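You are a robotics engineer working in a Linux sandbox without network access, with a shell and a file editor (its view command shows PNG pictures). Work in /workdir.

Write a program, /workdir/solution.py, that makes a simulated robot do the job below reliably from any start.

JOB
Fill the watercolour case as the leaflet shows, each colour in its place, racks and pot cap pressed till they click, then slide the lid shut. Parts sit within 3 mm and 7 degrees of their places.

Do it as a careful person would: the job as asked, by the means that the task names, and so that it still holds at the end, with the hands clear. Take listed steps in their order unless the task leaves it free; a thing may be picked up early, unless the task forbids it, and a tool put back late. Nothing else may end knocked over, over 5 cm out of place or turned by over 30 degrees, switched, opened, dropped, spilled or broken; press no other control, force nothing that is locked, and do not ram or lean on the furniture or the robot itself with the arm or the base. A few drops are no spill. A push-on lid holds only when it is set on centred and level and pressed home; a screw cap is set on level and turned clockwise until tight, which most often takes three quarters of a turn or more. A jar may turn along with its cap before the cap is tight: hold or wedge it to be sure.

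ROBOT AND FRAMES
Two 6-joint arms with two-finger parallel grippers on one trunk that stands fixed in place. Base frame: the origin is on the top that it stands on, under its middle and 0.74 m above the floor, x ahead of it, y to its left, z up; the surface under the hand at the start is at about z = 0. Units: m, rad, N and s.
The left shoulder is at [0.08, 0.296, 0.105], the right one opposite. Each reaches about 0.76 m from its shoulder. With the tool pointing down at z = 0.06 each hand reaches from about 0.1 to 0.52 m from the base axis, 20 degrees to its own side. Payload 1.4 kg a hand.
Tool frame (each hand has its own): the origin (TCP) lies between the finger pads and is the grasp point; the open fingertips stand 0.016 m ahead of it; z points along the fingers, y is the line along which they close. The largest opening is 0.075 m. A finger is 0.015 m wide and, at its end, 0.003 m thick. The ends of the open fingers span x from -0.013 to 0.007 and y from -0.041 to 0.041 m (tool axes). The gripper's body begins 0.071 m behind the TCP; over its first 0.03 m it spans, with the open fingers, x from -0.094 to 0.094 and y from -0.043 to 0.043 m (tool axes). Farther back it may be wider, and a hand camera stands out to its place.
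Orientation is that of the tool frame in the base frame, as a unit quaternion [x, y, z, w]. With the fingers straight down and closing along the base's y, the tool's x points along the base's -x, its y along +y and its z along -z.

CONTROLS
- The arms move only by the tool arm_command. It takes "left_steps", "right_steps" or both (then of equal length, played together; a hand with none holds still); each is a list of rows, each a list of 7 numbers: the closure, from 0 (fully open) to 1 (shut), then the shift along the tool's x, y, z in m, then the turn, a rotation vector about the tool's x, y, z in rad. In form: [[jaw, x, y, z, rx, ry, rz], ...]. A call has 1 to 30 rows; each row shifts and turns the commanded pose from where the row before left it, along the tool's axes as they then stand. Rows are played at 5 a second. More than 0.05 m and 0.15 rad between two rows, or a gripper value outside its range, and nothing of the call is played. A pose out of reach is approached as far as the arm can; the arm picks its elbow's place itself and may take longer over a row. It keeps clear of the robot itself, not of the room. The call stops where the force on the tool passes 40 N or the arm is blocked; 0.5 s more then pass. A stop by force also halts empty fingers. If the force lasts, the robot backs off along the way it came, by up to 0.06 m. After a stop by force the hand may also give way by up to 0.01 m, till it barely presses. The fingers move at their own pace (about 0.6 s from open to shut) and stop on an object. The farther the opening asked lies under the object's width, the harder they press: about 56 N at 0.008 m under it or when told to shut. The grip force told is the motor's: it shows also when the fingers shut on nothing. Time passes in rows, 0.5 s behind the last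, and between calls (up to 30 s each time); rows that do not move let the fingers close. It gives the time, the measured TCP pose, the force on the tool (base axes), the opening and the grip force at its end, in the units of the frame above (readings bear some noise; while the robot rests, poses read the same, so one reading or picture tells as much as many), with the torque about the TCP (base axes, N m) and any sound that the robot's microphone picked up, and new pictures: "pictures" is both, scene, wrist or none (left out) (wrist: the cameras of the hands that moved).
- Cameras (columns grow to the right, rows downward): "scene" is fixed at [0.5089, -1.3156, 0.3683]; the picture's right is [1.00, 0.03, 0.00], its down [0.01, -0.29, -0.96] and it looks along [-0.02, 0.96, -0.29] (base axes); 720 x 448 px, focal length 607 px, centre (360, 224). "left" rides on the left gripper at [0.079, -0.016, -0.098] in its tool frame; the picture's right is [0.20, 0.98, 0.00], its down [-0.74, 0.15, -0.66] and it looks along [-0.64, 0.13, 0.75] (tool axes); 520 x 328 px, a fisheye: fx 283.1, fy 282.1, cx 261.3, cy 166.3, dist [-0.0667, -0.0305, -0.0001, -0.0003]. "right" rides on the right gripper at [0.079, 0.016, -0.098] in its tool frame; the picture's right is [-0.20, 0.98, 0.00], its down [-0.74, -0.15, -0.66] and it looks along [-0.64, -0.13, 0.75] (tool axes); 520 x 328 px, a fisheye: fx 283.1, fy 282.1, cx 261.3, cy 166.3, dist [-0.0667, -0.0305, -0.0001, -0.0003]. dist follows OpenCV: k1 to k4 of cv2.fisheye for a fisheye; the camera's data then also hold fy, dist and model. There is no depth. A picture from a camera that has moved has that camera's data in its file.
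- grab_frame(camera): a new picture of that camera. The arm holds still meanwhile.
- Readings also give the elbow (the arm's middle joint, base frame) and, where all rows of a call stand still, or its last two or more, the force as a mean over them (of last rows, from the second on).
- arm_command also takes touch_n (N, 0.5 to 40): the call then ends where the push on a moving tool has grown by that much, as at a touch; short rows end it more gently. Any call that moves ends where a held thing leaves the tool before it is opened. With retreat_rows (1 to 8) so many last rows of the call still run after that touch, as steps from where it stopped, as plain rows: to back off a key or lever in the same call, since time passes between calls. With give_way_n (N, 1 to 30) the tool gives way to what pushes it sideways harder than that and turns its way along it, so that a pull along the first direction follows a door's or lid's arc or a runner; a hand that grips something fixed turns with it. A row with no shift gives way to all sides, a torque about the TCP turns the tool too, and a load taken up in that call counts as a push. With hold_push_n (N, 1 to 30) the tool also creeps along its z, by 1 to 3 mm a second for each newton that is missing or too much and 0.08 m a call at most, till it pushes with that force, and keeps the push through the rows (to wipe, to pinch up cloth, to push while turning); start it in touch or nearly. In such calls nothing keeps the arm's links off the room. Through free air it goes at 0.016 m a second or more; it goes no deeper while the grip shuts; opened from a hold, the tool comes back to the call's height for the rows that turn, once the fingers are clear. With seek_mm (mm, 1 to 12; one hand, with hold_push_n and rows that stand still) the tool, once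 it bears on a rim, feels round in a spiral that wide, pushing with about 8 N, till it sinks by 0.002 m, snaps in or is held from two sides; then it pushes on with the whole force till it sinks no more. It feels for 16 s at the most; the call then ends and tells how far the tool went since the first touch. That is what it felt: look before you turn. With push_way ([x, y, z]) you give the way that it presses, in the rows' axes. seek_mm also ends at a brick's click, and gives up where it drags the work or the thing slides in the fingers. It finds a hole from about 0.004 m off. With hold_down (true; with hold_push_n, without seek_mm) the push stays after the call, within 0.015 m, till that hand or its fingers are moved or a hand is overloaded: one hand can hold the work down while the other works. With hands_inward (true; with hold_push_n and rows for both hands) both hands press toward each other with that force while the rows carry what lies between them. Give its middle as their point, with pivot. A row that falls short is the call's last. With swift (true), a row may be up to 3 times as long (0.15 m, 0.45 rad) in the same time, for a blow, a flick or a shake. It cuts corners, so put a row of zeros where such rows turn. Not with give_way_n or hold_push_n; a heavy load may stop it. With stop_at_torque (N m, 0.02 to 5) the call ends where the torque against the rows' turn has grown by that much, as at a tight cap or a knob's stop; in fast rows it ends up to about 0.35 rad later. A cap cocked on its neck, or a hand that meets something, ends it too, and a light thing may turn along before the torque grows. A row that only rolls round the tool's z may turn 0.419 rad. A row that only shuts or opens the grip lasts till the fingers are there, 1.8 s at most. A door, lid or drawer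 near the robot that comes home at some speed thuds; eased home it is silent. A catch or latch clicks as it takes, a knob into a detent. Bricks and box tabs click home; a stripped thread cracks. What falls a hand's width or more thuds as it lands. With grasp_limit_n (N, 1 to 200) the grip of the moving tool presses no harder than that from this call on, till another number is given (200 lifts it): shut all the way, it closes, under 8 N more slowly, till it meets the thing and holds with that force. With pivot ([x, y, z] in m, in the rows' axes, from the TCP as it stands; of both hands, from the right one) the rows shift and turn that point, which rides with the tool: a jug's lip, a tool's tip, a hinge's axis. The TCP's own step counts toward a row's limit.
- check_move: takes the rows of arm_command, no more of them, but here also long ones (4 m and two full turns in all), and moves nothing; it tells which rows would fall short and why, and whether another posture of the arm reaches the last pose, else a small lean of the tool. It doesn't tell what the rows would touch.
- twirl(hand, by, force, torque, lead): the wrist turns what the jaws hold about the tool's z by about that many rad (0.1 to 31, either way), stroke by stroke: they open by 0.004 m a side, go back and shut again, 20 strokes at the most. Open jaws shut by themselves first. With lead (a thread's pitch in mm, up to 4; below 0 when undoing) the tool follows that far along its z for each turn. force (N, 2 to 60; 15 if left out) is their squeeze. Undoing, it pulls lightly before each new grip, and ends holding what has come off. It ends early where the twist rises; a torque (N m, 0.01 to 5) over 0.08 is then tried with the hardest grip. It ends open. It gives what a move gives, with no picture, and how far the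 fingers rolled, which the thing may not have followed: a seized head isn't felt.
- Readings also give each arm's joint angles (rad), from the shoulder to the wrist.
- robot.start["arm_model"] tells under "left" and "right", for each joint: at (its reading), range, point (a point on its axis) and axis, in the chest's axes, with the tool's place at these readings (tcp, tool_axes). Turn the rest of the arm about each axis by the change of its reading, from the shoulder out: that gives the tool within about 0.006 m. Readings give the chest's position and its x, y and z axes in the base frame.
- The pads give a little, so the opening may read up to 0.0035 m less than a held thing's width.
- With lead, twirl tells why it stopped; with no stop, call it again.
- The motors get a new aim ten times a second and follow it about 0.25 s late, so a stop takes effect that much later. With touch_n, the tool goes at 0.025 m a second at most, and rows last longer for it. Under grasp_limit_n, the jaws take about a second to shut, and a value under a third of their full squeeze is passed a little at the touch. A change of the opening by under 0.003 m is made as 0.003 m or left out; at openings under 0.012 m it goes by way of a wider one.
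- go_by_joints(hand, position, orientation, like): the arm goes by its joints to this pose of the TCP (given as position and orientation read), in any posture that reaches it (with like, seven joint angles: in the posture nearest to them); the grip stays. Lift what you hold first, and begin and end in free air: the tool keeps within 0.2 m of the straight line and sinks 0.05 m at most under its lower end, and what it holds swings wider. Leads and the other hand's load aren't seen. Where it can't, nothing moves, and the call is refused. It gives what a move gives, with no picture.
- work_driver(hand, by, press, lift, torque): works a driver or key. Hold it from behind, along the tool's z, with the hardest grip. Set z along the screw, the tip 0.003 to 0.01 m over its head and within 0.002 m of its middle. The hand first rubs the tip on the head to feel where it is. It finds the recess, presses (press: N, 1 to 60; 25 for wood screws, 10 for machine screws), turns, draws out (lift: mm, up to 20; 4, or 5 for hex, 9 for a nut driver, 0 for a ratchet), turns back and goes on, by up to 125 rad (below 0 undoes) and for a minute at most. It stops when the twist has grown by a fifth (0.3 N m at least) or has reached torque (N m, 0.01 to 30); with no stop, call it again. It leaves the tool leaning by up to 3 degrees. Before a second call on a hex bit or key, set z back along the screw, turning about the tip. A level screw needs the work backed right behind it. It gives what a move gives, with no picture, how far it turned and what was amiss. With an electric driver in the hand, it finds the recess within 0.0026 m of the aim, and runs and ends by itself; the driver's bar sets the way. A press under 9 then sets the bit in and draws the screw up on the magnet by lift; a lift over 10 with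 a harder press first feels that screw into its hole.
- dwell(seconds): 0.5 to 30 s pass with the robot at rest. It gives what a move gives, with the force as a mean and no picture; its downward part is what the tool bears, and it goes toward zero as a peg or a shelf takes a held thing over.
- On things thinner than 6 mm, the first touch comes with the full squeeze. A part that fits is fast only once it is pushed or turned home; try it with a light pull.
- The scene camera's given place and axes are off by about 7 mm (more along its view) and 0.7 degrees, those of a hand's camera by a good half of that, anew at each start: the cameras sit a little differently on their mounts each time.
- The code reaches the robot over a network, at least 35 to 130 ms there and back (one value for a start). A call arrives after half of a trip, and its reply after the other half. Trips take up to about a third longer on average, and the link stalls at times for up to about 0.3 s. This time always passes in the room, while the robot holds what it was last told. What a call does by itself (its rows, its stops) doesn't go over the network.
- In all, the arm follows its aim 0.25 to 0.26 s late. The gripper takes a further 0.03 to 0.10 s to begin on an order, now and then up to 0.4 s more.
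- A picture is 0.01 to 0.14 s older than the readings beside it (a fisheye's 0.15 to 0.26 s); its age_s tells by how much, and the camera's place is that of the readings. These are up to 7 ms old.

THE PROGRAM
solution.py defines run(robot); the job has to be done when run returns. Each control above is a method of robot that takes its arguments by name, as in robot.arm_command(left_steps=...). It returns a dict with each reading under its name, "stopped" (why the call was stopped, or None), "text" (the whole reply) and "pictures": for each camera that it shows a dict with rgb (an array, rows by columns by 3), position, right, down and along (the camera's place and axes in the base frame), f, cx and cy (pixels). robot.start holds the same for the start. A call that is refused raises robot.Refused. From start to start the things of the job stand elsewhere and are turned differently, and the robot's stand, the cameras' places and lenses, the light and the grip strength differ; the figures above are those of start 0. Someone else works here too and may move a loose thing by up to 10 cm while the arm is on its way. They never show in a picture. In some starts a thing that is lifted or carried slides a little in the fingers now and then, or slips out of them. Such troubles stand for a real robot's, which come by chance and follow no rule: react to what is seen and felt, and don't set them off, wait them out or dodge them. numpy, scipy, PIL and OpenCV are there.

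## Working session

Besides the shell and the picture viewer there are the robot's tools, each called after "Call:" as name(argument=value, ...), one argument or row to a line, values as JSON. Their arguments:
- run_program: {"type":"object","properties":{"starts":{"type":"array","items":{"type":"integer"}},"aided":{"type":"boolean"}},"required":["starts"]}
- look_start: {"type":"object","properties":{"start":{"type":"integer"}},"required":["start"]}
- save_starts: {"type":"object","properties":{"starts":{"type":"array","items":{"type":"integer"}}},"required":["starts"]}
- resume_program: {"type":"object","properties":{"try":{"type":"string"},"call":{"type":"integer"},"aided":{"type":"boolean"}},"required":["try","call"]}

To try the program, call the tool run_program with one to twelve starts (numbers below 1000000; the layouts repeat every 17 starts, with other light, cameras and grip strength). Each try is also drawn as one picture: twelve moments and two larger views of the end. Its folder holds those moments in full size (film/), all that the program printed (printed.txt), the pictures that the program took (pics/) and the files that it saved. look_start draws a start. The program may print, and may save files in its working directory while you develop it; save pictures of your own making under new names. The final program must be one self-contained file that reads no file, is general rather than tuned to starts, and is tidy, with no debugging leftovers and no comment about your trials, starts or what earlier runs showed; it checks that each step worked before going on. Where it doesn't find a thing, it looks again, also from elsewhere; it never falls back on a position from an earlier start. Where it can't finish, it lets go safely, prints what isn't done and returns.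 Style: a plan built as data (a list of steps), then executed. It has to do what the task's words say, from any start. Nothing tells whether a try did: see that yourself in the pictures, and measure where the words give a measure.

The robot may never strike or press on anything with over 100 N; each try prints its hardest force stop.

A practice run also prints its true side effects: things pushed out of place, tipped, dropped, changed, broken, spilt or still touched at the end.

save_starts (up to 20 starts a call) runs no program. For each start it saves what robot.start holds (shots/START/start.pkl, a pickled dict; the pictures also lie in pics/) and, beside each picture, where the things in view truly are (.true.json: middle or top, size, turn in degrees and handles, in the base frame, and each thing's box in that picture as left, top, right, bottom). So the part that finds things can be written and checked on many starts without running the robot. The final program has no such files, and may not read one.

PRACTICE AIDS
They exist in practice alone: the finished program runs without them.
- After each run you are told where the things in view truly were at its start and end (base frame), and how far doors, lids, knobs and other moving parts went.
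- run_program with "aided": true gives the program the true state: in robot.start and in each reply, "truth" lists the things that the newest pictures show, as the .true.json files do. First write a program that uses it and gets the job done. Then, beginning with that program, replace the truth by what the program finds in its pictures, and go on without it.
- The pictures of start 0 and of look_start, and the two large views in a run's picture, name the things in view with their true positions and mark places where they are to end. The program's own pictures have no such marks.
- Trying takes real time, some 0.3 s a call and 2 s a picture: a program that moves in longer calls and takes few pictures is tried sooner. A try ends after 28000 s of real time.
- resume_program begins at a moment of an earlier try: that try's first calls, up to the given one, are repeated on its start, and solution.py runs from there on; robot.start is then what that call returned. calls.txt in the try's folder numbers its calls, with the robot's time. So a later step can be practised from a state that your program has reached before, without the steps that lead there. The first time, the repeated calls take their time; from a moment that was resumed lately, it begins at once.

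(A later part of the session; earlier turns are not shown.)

View /workdir/pics/a.png

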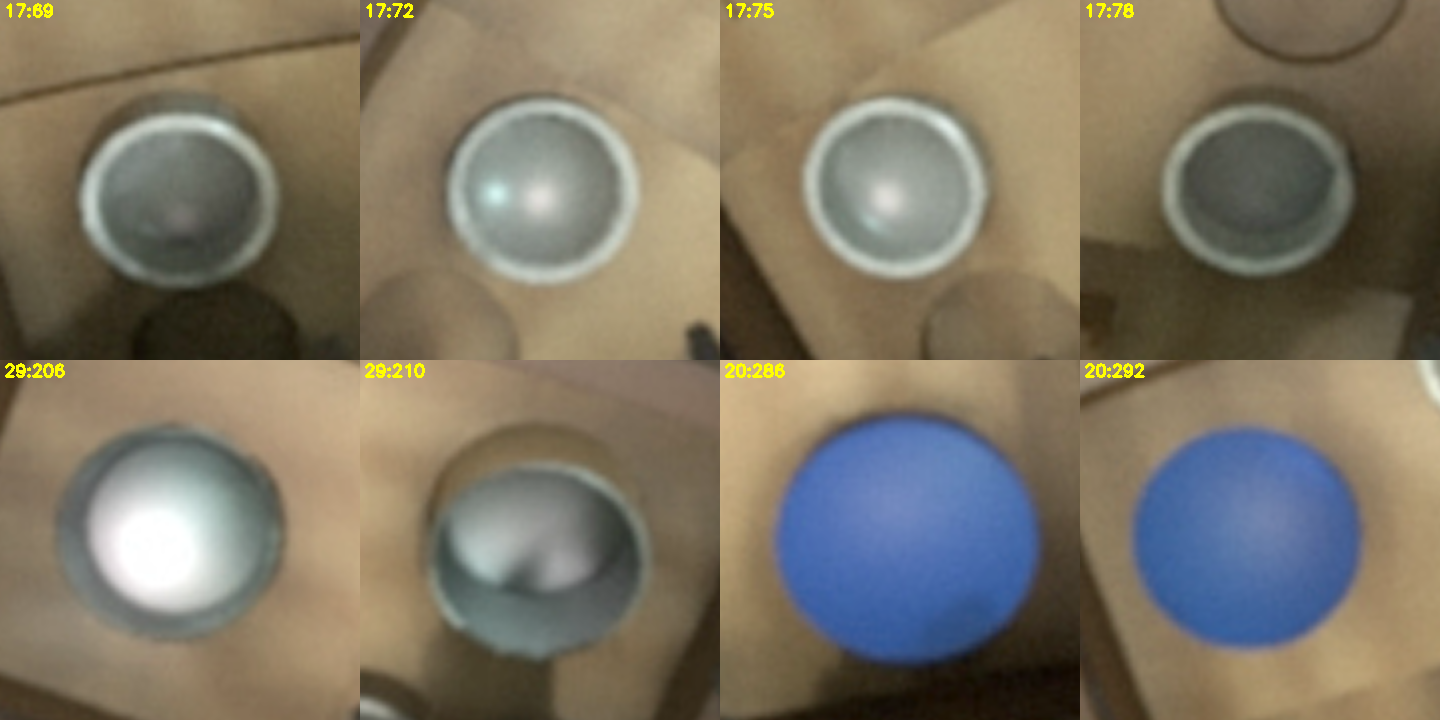

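```bash
cd /workdir && wc -l src/*.py && cat src/l_worker.py src/m_plan.py
```

```text
   248 src/a_geometry.py
   432 src/b_vision.py
   144 src/c_scene.py
   230 src/d_arm.py
    83 src/e_calibration.py
   161 src/f_parts.py
   209 src/g_room.py
   112 src/h_survey.py
   127 src/i_find.py
   204 src/j_grasps.py
   164 src/j_slides.py
   413 src/k_handler.py
   405 src/l_worker.py
    52 src/m_plan.py
  2984 total


# ---------------------------------------------------------------- the steps of the job

NUDGE_HEIGHT = 0.030
AWKWARD = 3.0       # a part that costs more to take is dragged nearer first
# For a part in its seat: the least share of its edges that show, and how far beside and over the seat it may seem, in mm.
SEATED = {"pan": (0.4, 2, 3.2), "rack": (0.65, 1.5, 2.5), "well": (0.75, 1.6, 2.5), "pot": (0.6, 1.6, 2.5),
          "cap": (0.4, 2.2, 4), "brush": (0.3, 5, 8)}


@dataclass
class Step:
    name: str
    action: object          # the Worker's method that does the step
    kind: Kind = None
    way: object = None      # the Worker's method that leads the part in
    seat: tuple = None      # in the case, in mm
    rim: float = 0.0        # how far over the seat the edge lies that the part has to pass, in mm
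    colour: str = None

    @property
    def T(self):
        return pose(MM * np.array(self.seat))


def entries(step):
    """The ways to lead a pan into its seat with one corner first, each as poses in the case, and their worth.

    The tilted part comes down beside its place till it touches, sweeps level till its low corner
    meets the seat's corner, and sinks. The last pose is the one that the corner then has.
    """
    half, dip = step.kind.half, min(step.rim + 0.3, 3.8)
    ways, worths = [], []
    for x, y, offset in zip(*combinations((1, -1), (1, -1), (-7.5, -5, -2.5))):
        corner, side = half * (x, y, 0), unit(np.array([x, y, 0]))
        drop = 0.54 * MM * dip * np.cross(UP, corner / half ** 2)
        stations = ((offset, 22, 1), (offset, 4, 1), (offset, -dip - 2, 1), (2, -dip - 2, 1), (7, -dip - 3.5, 1),
                    (5.5, -dip - 5.5, 1), (1, -dip - 5, 0), (0, -dip, 1))
        ways.append([step.T @ pose(corner + MM * (a * side + (step.rim + z) * UP)) @ rot(lean * drop) @ pose(-corner)
                     for a, z, lean in stations])
        worths.append(-0.0008 * offset)
    return np.array(ways), np.array(worths)


class Worker(Handler):
    def __init__(self, robot):
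        super().__init__(robot)
        self.done = {}      # by the name of each step that is done, the part that it seated
        self.due = 0        # how many clicks should have been heard
        self.misfits = []   # the steps whose part seemed to sit well and yet didn't click

    @property
    def clicks(self):
        return sum(arm.clicks for arm in self.arms)

    def look_over(self, step):
        self.survey()

    def part_for(self, step):
        """The loose part that a step needs; a pan whose paint doesn't show will do till that is seen."""
        for last_look in (False, True):
            parts = [part for part in self.room.parts if part.kind is step.kind and part.seat is None and part.colour in (step.colour, None)]
            if parts:
                return min(parts, key=lambda part: (part.colour != step.colour, norm(part.middle - (self.room.case.T @ step.T)[:3, 3])))
            if last_look:
                raise Trouble(f"the {step.name} was not found")
            self.search()

    def install(self, step):
        """Bring a part to its seat, by way of drags and regrasps where needed."""
        room = self.room
        self.press_home()
        for _ in range(12):
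            part, seat, fitters = self.part_for(step), None, self.hands
            if part.colour == step.colour:
                if part.kind is LID_KIND:
                    fitters = [self.make_room(part)]
                elif step.name not in self.misfits and (seat := self.seat_under(part, step)) is not None:
                    return self.fix(part, seat)
                seat = room.case.T @ step.T
            move = first_move(room, self.hands, part, seat, fitters)
            if (move is None or move.cost > AWKWARD) and self.bring_nearer(part):
                continue
            if move is None:
                raise Trouble(f"the {step.name} is out of reach")
            note("==", step.name, move.arm.name, move.last, "cost %.1f r %.2f" % (move.cost, norm(part.middle - move.arm.root * (1, 1, 0))),
                 "tilt %.0f>%.0f" % (tilt_of(move.start @ move.grasp.T @ DOWN) / DEG, tilt_of(move.end @ move.grasp.shut @ DOWN) / DEG),
                 "w %.0f c %.1f" % (move.grasp.width / MM, move.grasp.cost))
            if not self.approach(part, move):
                continue
            self.take(part, move)
            if move.last:
                return self.insert(part, move, step)
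            if move.grasp.by_rim:
                self.put_away(move.arm)
            else:
                self.put(part, move)
        raise Trouble(f"the {step.name} could not be brought home")

    def seat_under(self, part, step):
        """Of a step's equal seats, the one that a part was found in; None if it lies elsewhere."""
        kind, found = part.kind, inv(self.room.case.T) @ part.T
        seat = min(step.T @ kind.symmetry, key=lambda seat: norm(between(seat, found)[3:]))
        outside = box_distance(apply(inv(seat) @ found, kind.rim) - kind.middle, -kind.half, kind.half).max()
        return seat if norm(between(seat, found)[3:]) < 0.3 and outside < MM * SEATED[kind.name][2] else None

    def fix(self, part, seat):
        part.seat = seat
        self.room.put_case(self.room.case.T)
        self.due += part.kind in CLICKING_KINDS
        return part

    def insert(self, part, move, step):
        """Lead a held part into its seat, and look at it from more sides till it is seen to sit there."""
        arm, room = move.arm, self.room
        equal = inv(room.case.T @ step.T) @ move.end
        step.way(self, arm, step, equal, self.go(arm, hover(move.end @ inv(arm.hold))))
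        views = [self.draw_back(arm)]
        if part.kind is LID_KIND:
            return part
        for _ in range(3):
            views += filter(None, [self.look_round(arm, part.middle, views)])
            if self.sits(part.kind, step.T @ equal, self.aligned(views)):
                return self.fix(part, step.T @ equal)
        room.parts.remove(part)
        raise Trouble(f"the {step.name} is not to be seen in its seat")

    def sits(self, kind, seat, views):
        """Whether aligned views show a part in a seat: from each side its top must seem to lie where it should."""
        wanted, (least, beside, over) = self.room.case.T @ seat, SEATED[kind.name]
        rows, shifts, scores = [np.diag([0.3, 0.3, 0.1])], [np.zeros(3)], []
        for view in views:
            found = fit(view, kind.upper_wire, wanted, (0.003, 0.003, 0.0002, 0.005, 0.005, 0.03), (10, 7, 4, 3, 2),
                        paint_at(view, kind, wanted), hidden=self.room.behind_walls)
            if found.count >= 12:
                ray = apply(wanted, kind.middle + kind.half * UP) - view.eye
                rows.append(found.score * np.c_[np.eye(2), -ray[:2] / ray[2]])
                shifts.append(found.score * (found.T - wanted)[:2, 3])
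                scores.append(found.score)
        off = np.linalg.lstsq(np.vstack(rows), np.concatenate(shifts), rcond=None)[0] / MM
        note("SITS", kind.name, np.round(scores, 2).tolist(), off, truth(kind.name, apply(seat, kind.middle) / MM))
        return len(scores) > 0 and np.mean(scores) > least and norm(off[:2]) < beside and off[2] < over

    def seated_off(self, arm, step, equal, case):
        """By a picture, the nudge from a seat to the held part."""
        view = self.room.look(arm)
        self.spot_held(arm, view)
        with suppress(Trouble):
            case = self.spot_case(view, 0.003)
        off = between(np.eye(4), inv(case @ step.T) @ view.tool @ arm.hold @ inv(equal))
        note("OFF", off, arm.force, truth(step.kind.name, np.array(step.seat) + step.kind.middle / MM))
        return off

    def corner_in(self, arm, step, equal, view):
        """Draw a rack's low corner over the floor till it catches in the corner of its shallow recess, and lay the rack flat."""
        y = -np.sign(step.seat[1])
        for x in (1, -1) * 3:
            self.spot_held(arm, view)
            case = self.spot_case(view)
            seat, corner = case @ step.T, step.kind.half * (x, y, 0)

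            def lead(station, lean, *forces, **options):
                """Bring the corner to a station, in mm toward the recess's corner, with forces that way."""
                T = pose(corner + MM * np.multiply(station, (x, y, 1))) @ rot(lean * DEG * np.array([-8 * y, 4 * x, 0])) @ pose(-corner)
                arm.glide(seat @ T @ equal @ inv(arm.hold), point=apply(arm.hold @ inv(equal), corner),
                          forces=np.multiply(forces or [NO_FORCE], (x, y, 1)) @ seat[:3, :3].T, **options)

            lead((-5, -7, 24), 1, still=0)
            lead((-5, -7, 6), 1, still=0)
            lead((-5, -7, 0), 1, NO_FORCE, (0, 0, -1), pace=0.003)
            lead((1, -6, 0), 1, (0.85, 0, -1), pace=0.002, still=0)
            lead((1, 1, 0), 1, (0.85, 0.85, -1), pace=0.002)
            lead((0.5, 0.5, 0), 0, (0.25, 0.25, -1.4), pace=0.004, still=2)
            if np.abs(self.seated_off(arm, step, equal, case)[:2]).max() < 0.0013:
                return self.let_go(arm, arm.grasp.width + 0.011)
            view = self.draw_back(arm)
        raise Trouble(f"the {step.name} would not go in")

    def tilt_in(self, arm, step, equal, view):
        """Lead a pan into its cell with one corner first."""
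        room, part, tried = self.room, arm.held, np.zeros(12)
        for attempt in range(4):
            self.spot_held(arm, view)
            case = self.spot_case(view)
            ways, worths = entries(step)
            ways = case @ ways @ equal @ inv(arm.hold)
            load = np.c_[apply(arm.hold, part.kind.rim), np.zeros(len(part.kind.rim))]
            boxes = [box for box in room.boxes([part]) if (box[0][2, 3] + MM * box[2][2]) > MM * (step.seat[2] + step.rim + 1.5)]
            q = inverse(arm.root, ways)
            gaps = [room.clearance(arm, q[:, [0, 1, 2, -1]], arm.gap, None, boxes).min(1) + 0.002,
                    room.low_gap(placed(ways[:, :3], load), boxes).min(1) - 0.0015]
            gaps = np.where(arm.slack(q).min(1) > 0.01, np.min(gaps, 0), -1)
            best = (np.minimum(gaps, 0.004) + 0.1 * gaps + worths - 0.0015 * tried).argmax()
            note("ways", best, "%.1f" % (gaps[best] / MM))
            if gaps[best] < -0.002:
                break
            way = ways[best, :-1]
            tried[best - best % 3:][:3] += 1
            arm.glide(*way[:2], still=0)
            arm.glide(way[2], pace=0.006)
            arm.glide(*shift(z=between(way[2], arm.tool)[2] + 0.0003) @ way[3:5], pace=0.005)
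            arm.glide(*way[5:], pace=0.008, still=2)
            off = self.seated_off(arm, step, equal, case)
            if norm(off[:2]) < 0.002 and off[2] < 0.004 + 0.001 * attempt:
                return self.let_go(arm, arm.grasp.width + 0.011)
            view = self.draw_back(arm)
        raise Trouble(f"the {step.name} would not go in")

    def nudge_in(self, arm, step, equal, view):
        """Set a round part down a little beside its seat, where it tips in, and sweep it home with one finger."""
        room, opening = self.room, arm.grasp.width + 0.008
        self.spot_held(arm, view)
        case = self.spot_case(view)
        tool = case @ step.T @ equal @ arm.grasp.shut
        bottom = tool @ arm.hold
        lowest = np.r_[bottom[:2, 3], apply(bottom, step.kind.rim)[:, 2].min()]
        down = pose(apply(case @ step.T, MM * step.rim * UP) - lowest) @ tool
        level_with = shift(z=apply(case, NUDGE_HEIGHT * UP)[2] - apply(down, TIP)[:, 2].min()) @ down
        sweeps = np.array([[pose(a * sign * tool[:3, 1]) @ T for a, T in ((-0.003, down), (-0.003, level_with), (0.0085, level_with))]
                           for sign in (1, -1)])
        boxes = room.boxes([arm.held] + [part for part in room.parts if part.kind is POT_KIND and step.kind is CAP_KIND])
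        gaps = room.clearance(arm, inverse(arm.root, sweeps), opening, None, boxes).min(1)
        note("sweeps", gaps / MM)
        down, start, end = sweeps[gaps.argmax()]
        arm.glide(hover(down, 0.025), shift(z=0.008) @ down, shift(z=-0.003) @ down, pace=0.008, still=2)
        note("down", between(down, arm.tool), truth(step.kind.name, np.array(step.seat) + step.kind.middle / MM))
        self.let_go(arm, opening)
        note("open", truth(step.kind.name, np.array(step.seat) + step.kind.middle / MM))
        arm.glide(start, end, shift(z=0.003) @ level_with, pace=0.005)

    def lay_in(self, arm, step, equal, view):
        """Lower the brush past the end wall, line it up in its forks, push it up to that wall and lay it down."""
        forks = MM * np.array([[-69, 0, 0], [68, 0, 0]])
        self.spot_held(arm, view)
        seat = self.spot_case(view) @ step.T

        def tools(*stations):
            return [seat @ shift(MM * x, 0, MM * z) @ equal @ inv(arm.hold) for x, z in stations]

        arm.glide(*tools((10, 33), (10, 15)), still=2)
        for attempt in range(8):
            seat = self.spot_case(self.room.look(arm)) @ step.T
            arm.glide(*tools((6, 12), (3, 7), (0, 3)), pace=0.006, still=2)
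            off = apply(inv(seat) @ arm.tool @ arm.hold @ inv(equal), forks) - forks
            note("lay", off.ravel() / MM, truth("brush", step.seat), arm.force)
            if np.abs(off[:, 1]).max() < 0.0015 + 0.0002 * attempt:
                break
            arm.glide(shift(z=0.01) @ arm.tool, still=2)
        else:
            raise Trouble("the brush would not line up with its forks")
        arm.glide(*tools((-12, 3), (-11, 0)), pace=0.006)
        self.let_go(arm, arm.grasp.width + 0.008)

    def press(self, part):
        """Press on a seated part with the shut fingers, harder and harder, till it clicks."""
        room, options, clicks = self.room, [], self.clicks
        point = apply(part.T, MM * np.array([CELL_PITCH / 2 * (part.kind is RACK_KIND), 0, 0]))
        point[2] = room.support(point[None], 0.004)[0]
        for arm in self.hands:
            tools = pose(point) @ rot_z(heading(point - arm.root)) @ SLANTS
            tools = tools @ pose(-fingertip(tools))
            costs = tool_costs(room, arm, shift(z=0.003) @ tools, 0, room.furniture())
            options.append((costs.min() + 0.5 * (arm is not self.busy), arm, inv(room.case.T) @ tools[costs.argmin()]))
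        _, arm, touch = min(options, key=lambda option: option[0])
        arm.opening = 0
        touch = self.spot_case(self.go(arm, hover(room.case.T @ touch))) @ touch
        arm.glide(hover(touch, 0.012), shift(z=-0.001) @ touch)
        for force in (6, 12, 17, 22, 28):
            if self.clicks <= clicks:
                arm.push(-force * UP, pace=0.01, still=2)
                note("press", force, between(touch, arm.tool), arm.force, arm.reply.get("heard"))
        arm.push(NO_FORCE, pace=0.01)
        arm.glide(hover(touch), still=2)
        note("PRESSED", truth(part.kind.name, apply(part.seat, part.kind.middle) / MM))

    def press_home(self):
        """Press the racks and the cap, the nearest first, while a click is due; False if it doesn't come."""
        parts = [part for part in self.room.parts if part.kind in CLICKING_KINDS and part.seat is not None]
        for part in sorted(parts, key=lambda part: norm(part.middle - self.busy.tool[:3, 3])):
            if self.clicks < self.due:
                self.press(part)
        heard, self.due = self.clicks >= self.due, min(self.clicks, self.due)
        return heard

    def click(self, step):
        """Press the part that was put in last; without a click it has to be put in anew."""
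        if not self.press_home():
            name, part = self.done.popitem()
            part.seat = None
            self.misfits.append(name)
            raise Trouble("there was no click")

    def make_room(self, lid):
        """Drag the case to where the lid can be slid in, out of the way of the board if that has to be drawn up; gives the arm for the lid."""
        room = self.room
        toward = unit(min(((arm.root - self.home[:3, 3]) * (1, 1, 0) for arm in self.hands), key=norm))
        far = room.boards[1].drags or remoteness(room, self.hands, LID_KIND, lid.T) > AWKWARD
        swept = [(pose(way * toward) @ self.home, *BOARD_KIND.boxes[0]) for way in (0, 0.1) if far]

        def cost_of(places):
            in_the_way = ramp(room.plan_gap(places, CASE_RIM, swept), 0.01, -0.03)
            return np.min([entry_costs(arm, places) for arm in self.hands], 0) + 8 * in_the_way * bool(far)

        def best_arm(place):
            return min(self.hands, key=lambda arm: entry_costs(arm, place))

        self.move_case(cost_of, lambda place, spare: lid_fits(room, best_arm(place), place, spare))
        return best_arm(room.case.T)

    def thread_in(self, arm, step, equal, view):
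        """Feel one corner of the lid into its groove, swing the other in after it, and slide the lid half way."""
        room, lid = self.room, arm.held

        def tool_at(*station):
            return case @ lid_at(*station) @ inv(hold)

        def lead(*stations, forces=(NO_FORCE,), **options):
            """Lead the lid through stations with forces in the case's axes; gives where its corner is, as lid_at counts."""
            arm.glide(*(tool_at(*station) for station in stations), point=apply(hold, LID_CORNER), forces=forces @ case[:3, :3].T, **options)
            corner = apply(inv(case) @ arm.tool @ hold, LID_CORNER) / MM - GROOVE[0] * UP
            note("lead", np.array(stations[-1][:3]), corner, truth("lid"), arm.force)
            return corner

        for _ in range(4):
            self.spot_held(arm, view)
            case, hold = room.case.T, arm.hold @ inv(equal)
            arm.glide(hover(tool_at(20)), pace=0.025, still=2)
            case = self.spot_case(room.look(arm))
            lead((116, LID[1], 22), pace=0.025, still=0)
            on_walls = lead((116, LID[1], 2, 0, 0, -2), forces=(NO_FORCE, -UP), pace=0.008, still=2)
            case = case @ shift(z=MM * (on_walls[2] + GROOVE[0] - CASE_HEIGHT))
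            lead((116, LID[1], 18), (140, 56, 18, 8, 1))
            beside, bias = np.array([117, 60, 4.5, 8, 0.5]), np.zeros(5)
            for _ in range(4):
                miss = beside[:3] - lead(beside + bias + (4, -6, 6, 0, 0), beside + bias, pace=0.006)
                if np.abs(miss).max() < 1.2:
                    break
                bias[:3] += miss
            lead(bias + (117, 65, 4.5, 8, 0.5), forces=(NO_FORCE, (0, 1.5, 0)), pace=0.003)
            lead(bias + (117, 66, -2, 8, 0.5), forces=((0, 1.5, 0), (0, 1.5, -1.2)), pace=0.001)
            lead(bias + (117, 69, 0, 3, 0.5), forces=((0, 1.5, -1),), pace=0.002)
            lead(bias + (114, 69, 0, 0, 0.3), forces=((0, 1, -0.5),), pace=0.001)
            x, y, z = lead(bias + (104, 69, 0, -1, 0.3), forces=((0, 1, -0.5),), pace=0.001)
            if x < 112 and abs(z) < 3:
                stations = [(ahead, y - 1, z + 0.5) for ahead in range(80, -41, -20)]
                able = arm.slack(inverse(arm.root, np.array([hover(tool_at(*station)) for station in stations]))) > 0.03
                x, y, z = lead(*stations[:max(1, np.cumprod(able).sum())], pace=0.01)
                rise = lead((x, y, z + 8), pace=0.004, still=2)[2] - lead((x, y, z - 2), pace=0.004, still=2)[2]
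                note("RISE %.1f" % rise)
                if rise < 5:
                    lid.seat = lid_at(x) @ equal
                    return self.let_go(arm, arm.grasp.opening)
            lead((140, y - 2, z + 1), pace=0.008)
            view = self.draw_back(arm)
        raise Trouble("the lid would not enter its grooves")

    def shut(self, step):
        """Slide the lid along its grooves till a picture shows it home."""
        room = self.room
        lid = next(part for part in room.parts if part.kind is LID_KIND)
        for _ in range(5):
            room.put_case(room.case.T)
            view = self.look_round(self.busy, lid.middle, []) or room.look(self.busy)
            seen = inv(self.spot_case(view)) @ self.spot(lid, view)
            short = seen[0, 3] - LID_SHUT[0, 3]
            note("LID", between(LID_SHUT, seen), truth("lid"))
            if abs(seen[1, 3]) > 0.005:
                raise Trouble("the lid is not in its grooves")
            lid.seat = shift(short) @ LID_SHUT @ rot_z(np.round(yaw_of(seen) / np.pi) * np.pi)
            if short < 0.0015:
                return lid
            room.put_case(room.case.T)
            path = shift(-np.linspace(0, short + 0.008, 3 + int(short / 0.012))) @ lid.seat
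            end = inv(room.case.T) @ self.slide(lid, room.case.T @ path, 1.5)
            lid.seat[0, 3] = max(end[0, 3], LID_SHUT[0, 3])
            self.busy.glide(hover(self.busy.tool, 0.015), hover(self.busy.tool))
        raise Trouble("the lid would not shut")

    def tidy(self, step):
        """Slide the lid's board back to where it stood, if it was drawn up."""
        board = self.room.boards[1]
        while board.drags and np.abs(between(board.T, self.home) / (0.022, 0.022, 1, 1, 1, 0.25)).max() > 1:
            if board.drags > 9:
                raise Trouble("the board could not be put back")
            self.move_board(board, slide(board.T, self.home))

    def rest(self, step):
        for arm in sorted(self.hands, key=lambda arm: arm is not self.busy):
            self.room.travel(arm, self.room.parked(arm))

    def give_up(self):
        """Put down what is held, if need be on what lies under it, and take the hands away."""
        with suppress(Exception):
            self.recover(everywhere=False)
        for arm in self.hands:
            if arm.held is not None:
                points = apply(arm.tool @ arm.hold, arm.held.kind.rim)
                with suppress(Exception):
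                    arm.glide(shift(z=(self.room.support(points, 0) - points[:, 2]).max()) @ arm.tool, still=2)
                with suppress(Exception):
                    self.let_go(arm, arm.grasp.opening)
                    self.draw_back(arm)
        with suppress(Exception):
            self.rest(None)


# ---------------------------------------------------------------- the job, in the leaflet's order

PLAN = [
    Step("look over the bench", Worker.look_over),
    Step("warm rack", Worker.install, RACK_KIND, Worker.corner_in, (*RACK_SEATS[0], 11), 2),
    Step("click the warm rack", Worker.click),
    Step("cool rack", Worker.install, RACK_KIND, Worker.corner_in, (*RACK_SEATS[1], 11), 2),
    Step("click the cool rack", Worker.click),
    *(Step(f"{colour} pan", Worker.install, PAN_KIND, Worker.tilt_in,
           (RACK_SEATS[k // 5][0] + CELL_PITCH * (k % 5 - 2), RACK_SEATS[k // 5][1], 14), 7, colour)
      for k, colour in enumerate(PAINTS)),
    Step("inner well", Worker.install, WELL_KIND, Worker.nudge_in, (*WELL_SEATS[0], 12.4), 6),
    Step("outer well", Worker.install, WELL_KIND, Worker.nudge_in, (*WELL_SEATS[1], 12.4), 6),
    Step("pot", Worker.install, POT_KIND, Worker.nudge_in, (*POT_SEAT, 12.4), 6),
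    Step("pot cap", Worker.install, CAP_KIND, Worker.nudge_in, (*POT_SEAT, 29.4), 7),
    Step("click the pot cap", Worker.click),
    Step("brush", Worker.install, BRUSH_KIND, Worker.lay_in, (-41.3, 0, 31), 4),
    Step("lid", Worker.install, LID_KIND, Worker.thread_in, (CASE_LENGTH + LID[0], 0, CASE_HEIGHT)),
    Step("shut the lid", Worker.shut),
    Step("put the board back", Worker.tidy),
    Step("take the hands away", Worker.rest),
]
TRIES = 8


def work(worker):
    """Do the first step that isn't done, over and over, till none is left or one has failed too often."""
    failures, troubled = Counter(), False
    while (steps := [step for step in PLAN if step.name not in worker.done]) and failures[steps[0].name] < TRIES:
        step = steps[0]
        try:
            if troubled:
                worker.recover(everywhere=failures[step.name] % 3 == 2)
            note("STEP", step.name, None if troubled else checkpoint(worker, "s%d" % PLAN.index(step)))
            worker.done[step.name], troubled = step.action(worker, step), False
        except Exception as trouble:
            note("EXC", "" if isinstance(trouble, Trouble) else traceback.format_exc(limit=-3))
            print(f"{step.name}: {trouble}")
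            note("TROUBLE", step.name, trouble, checkpoint(worker, "t%d" % sum(failures.values())))
            failures[step.name] += 1
            troubled = True
    return steps


def run(robot):
    worker = Worker(robot)
    left = work(worker)
    if left:
        worker.give_up()
    print("Not done: " + ", ".join(step.name for step in left) if left else "The case is filled and shut.")
```

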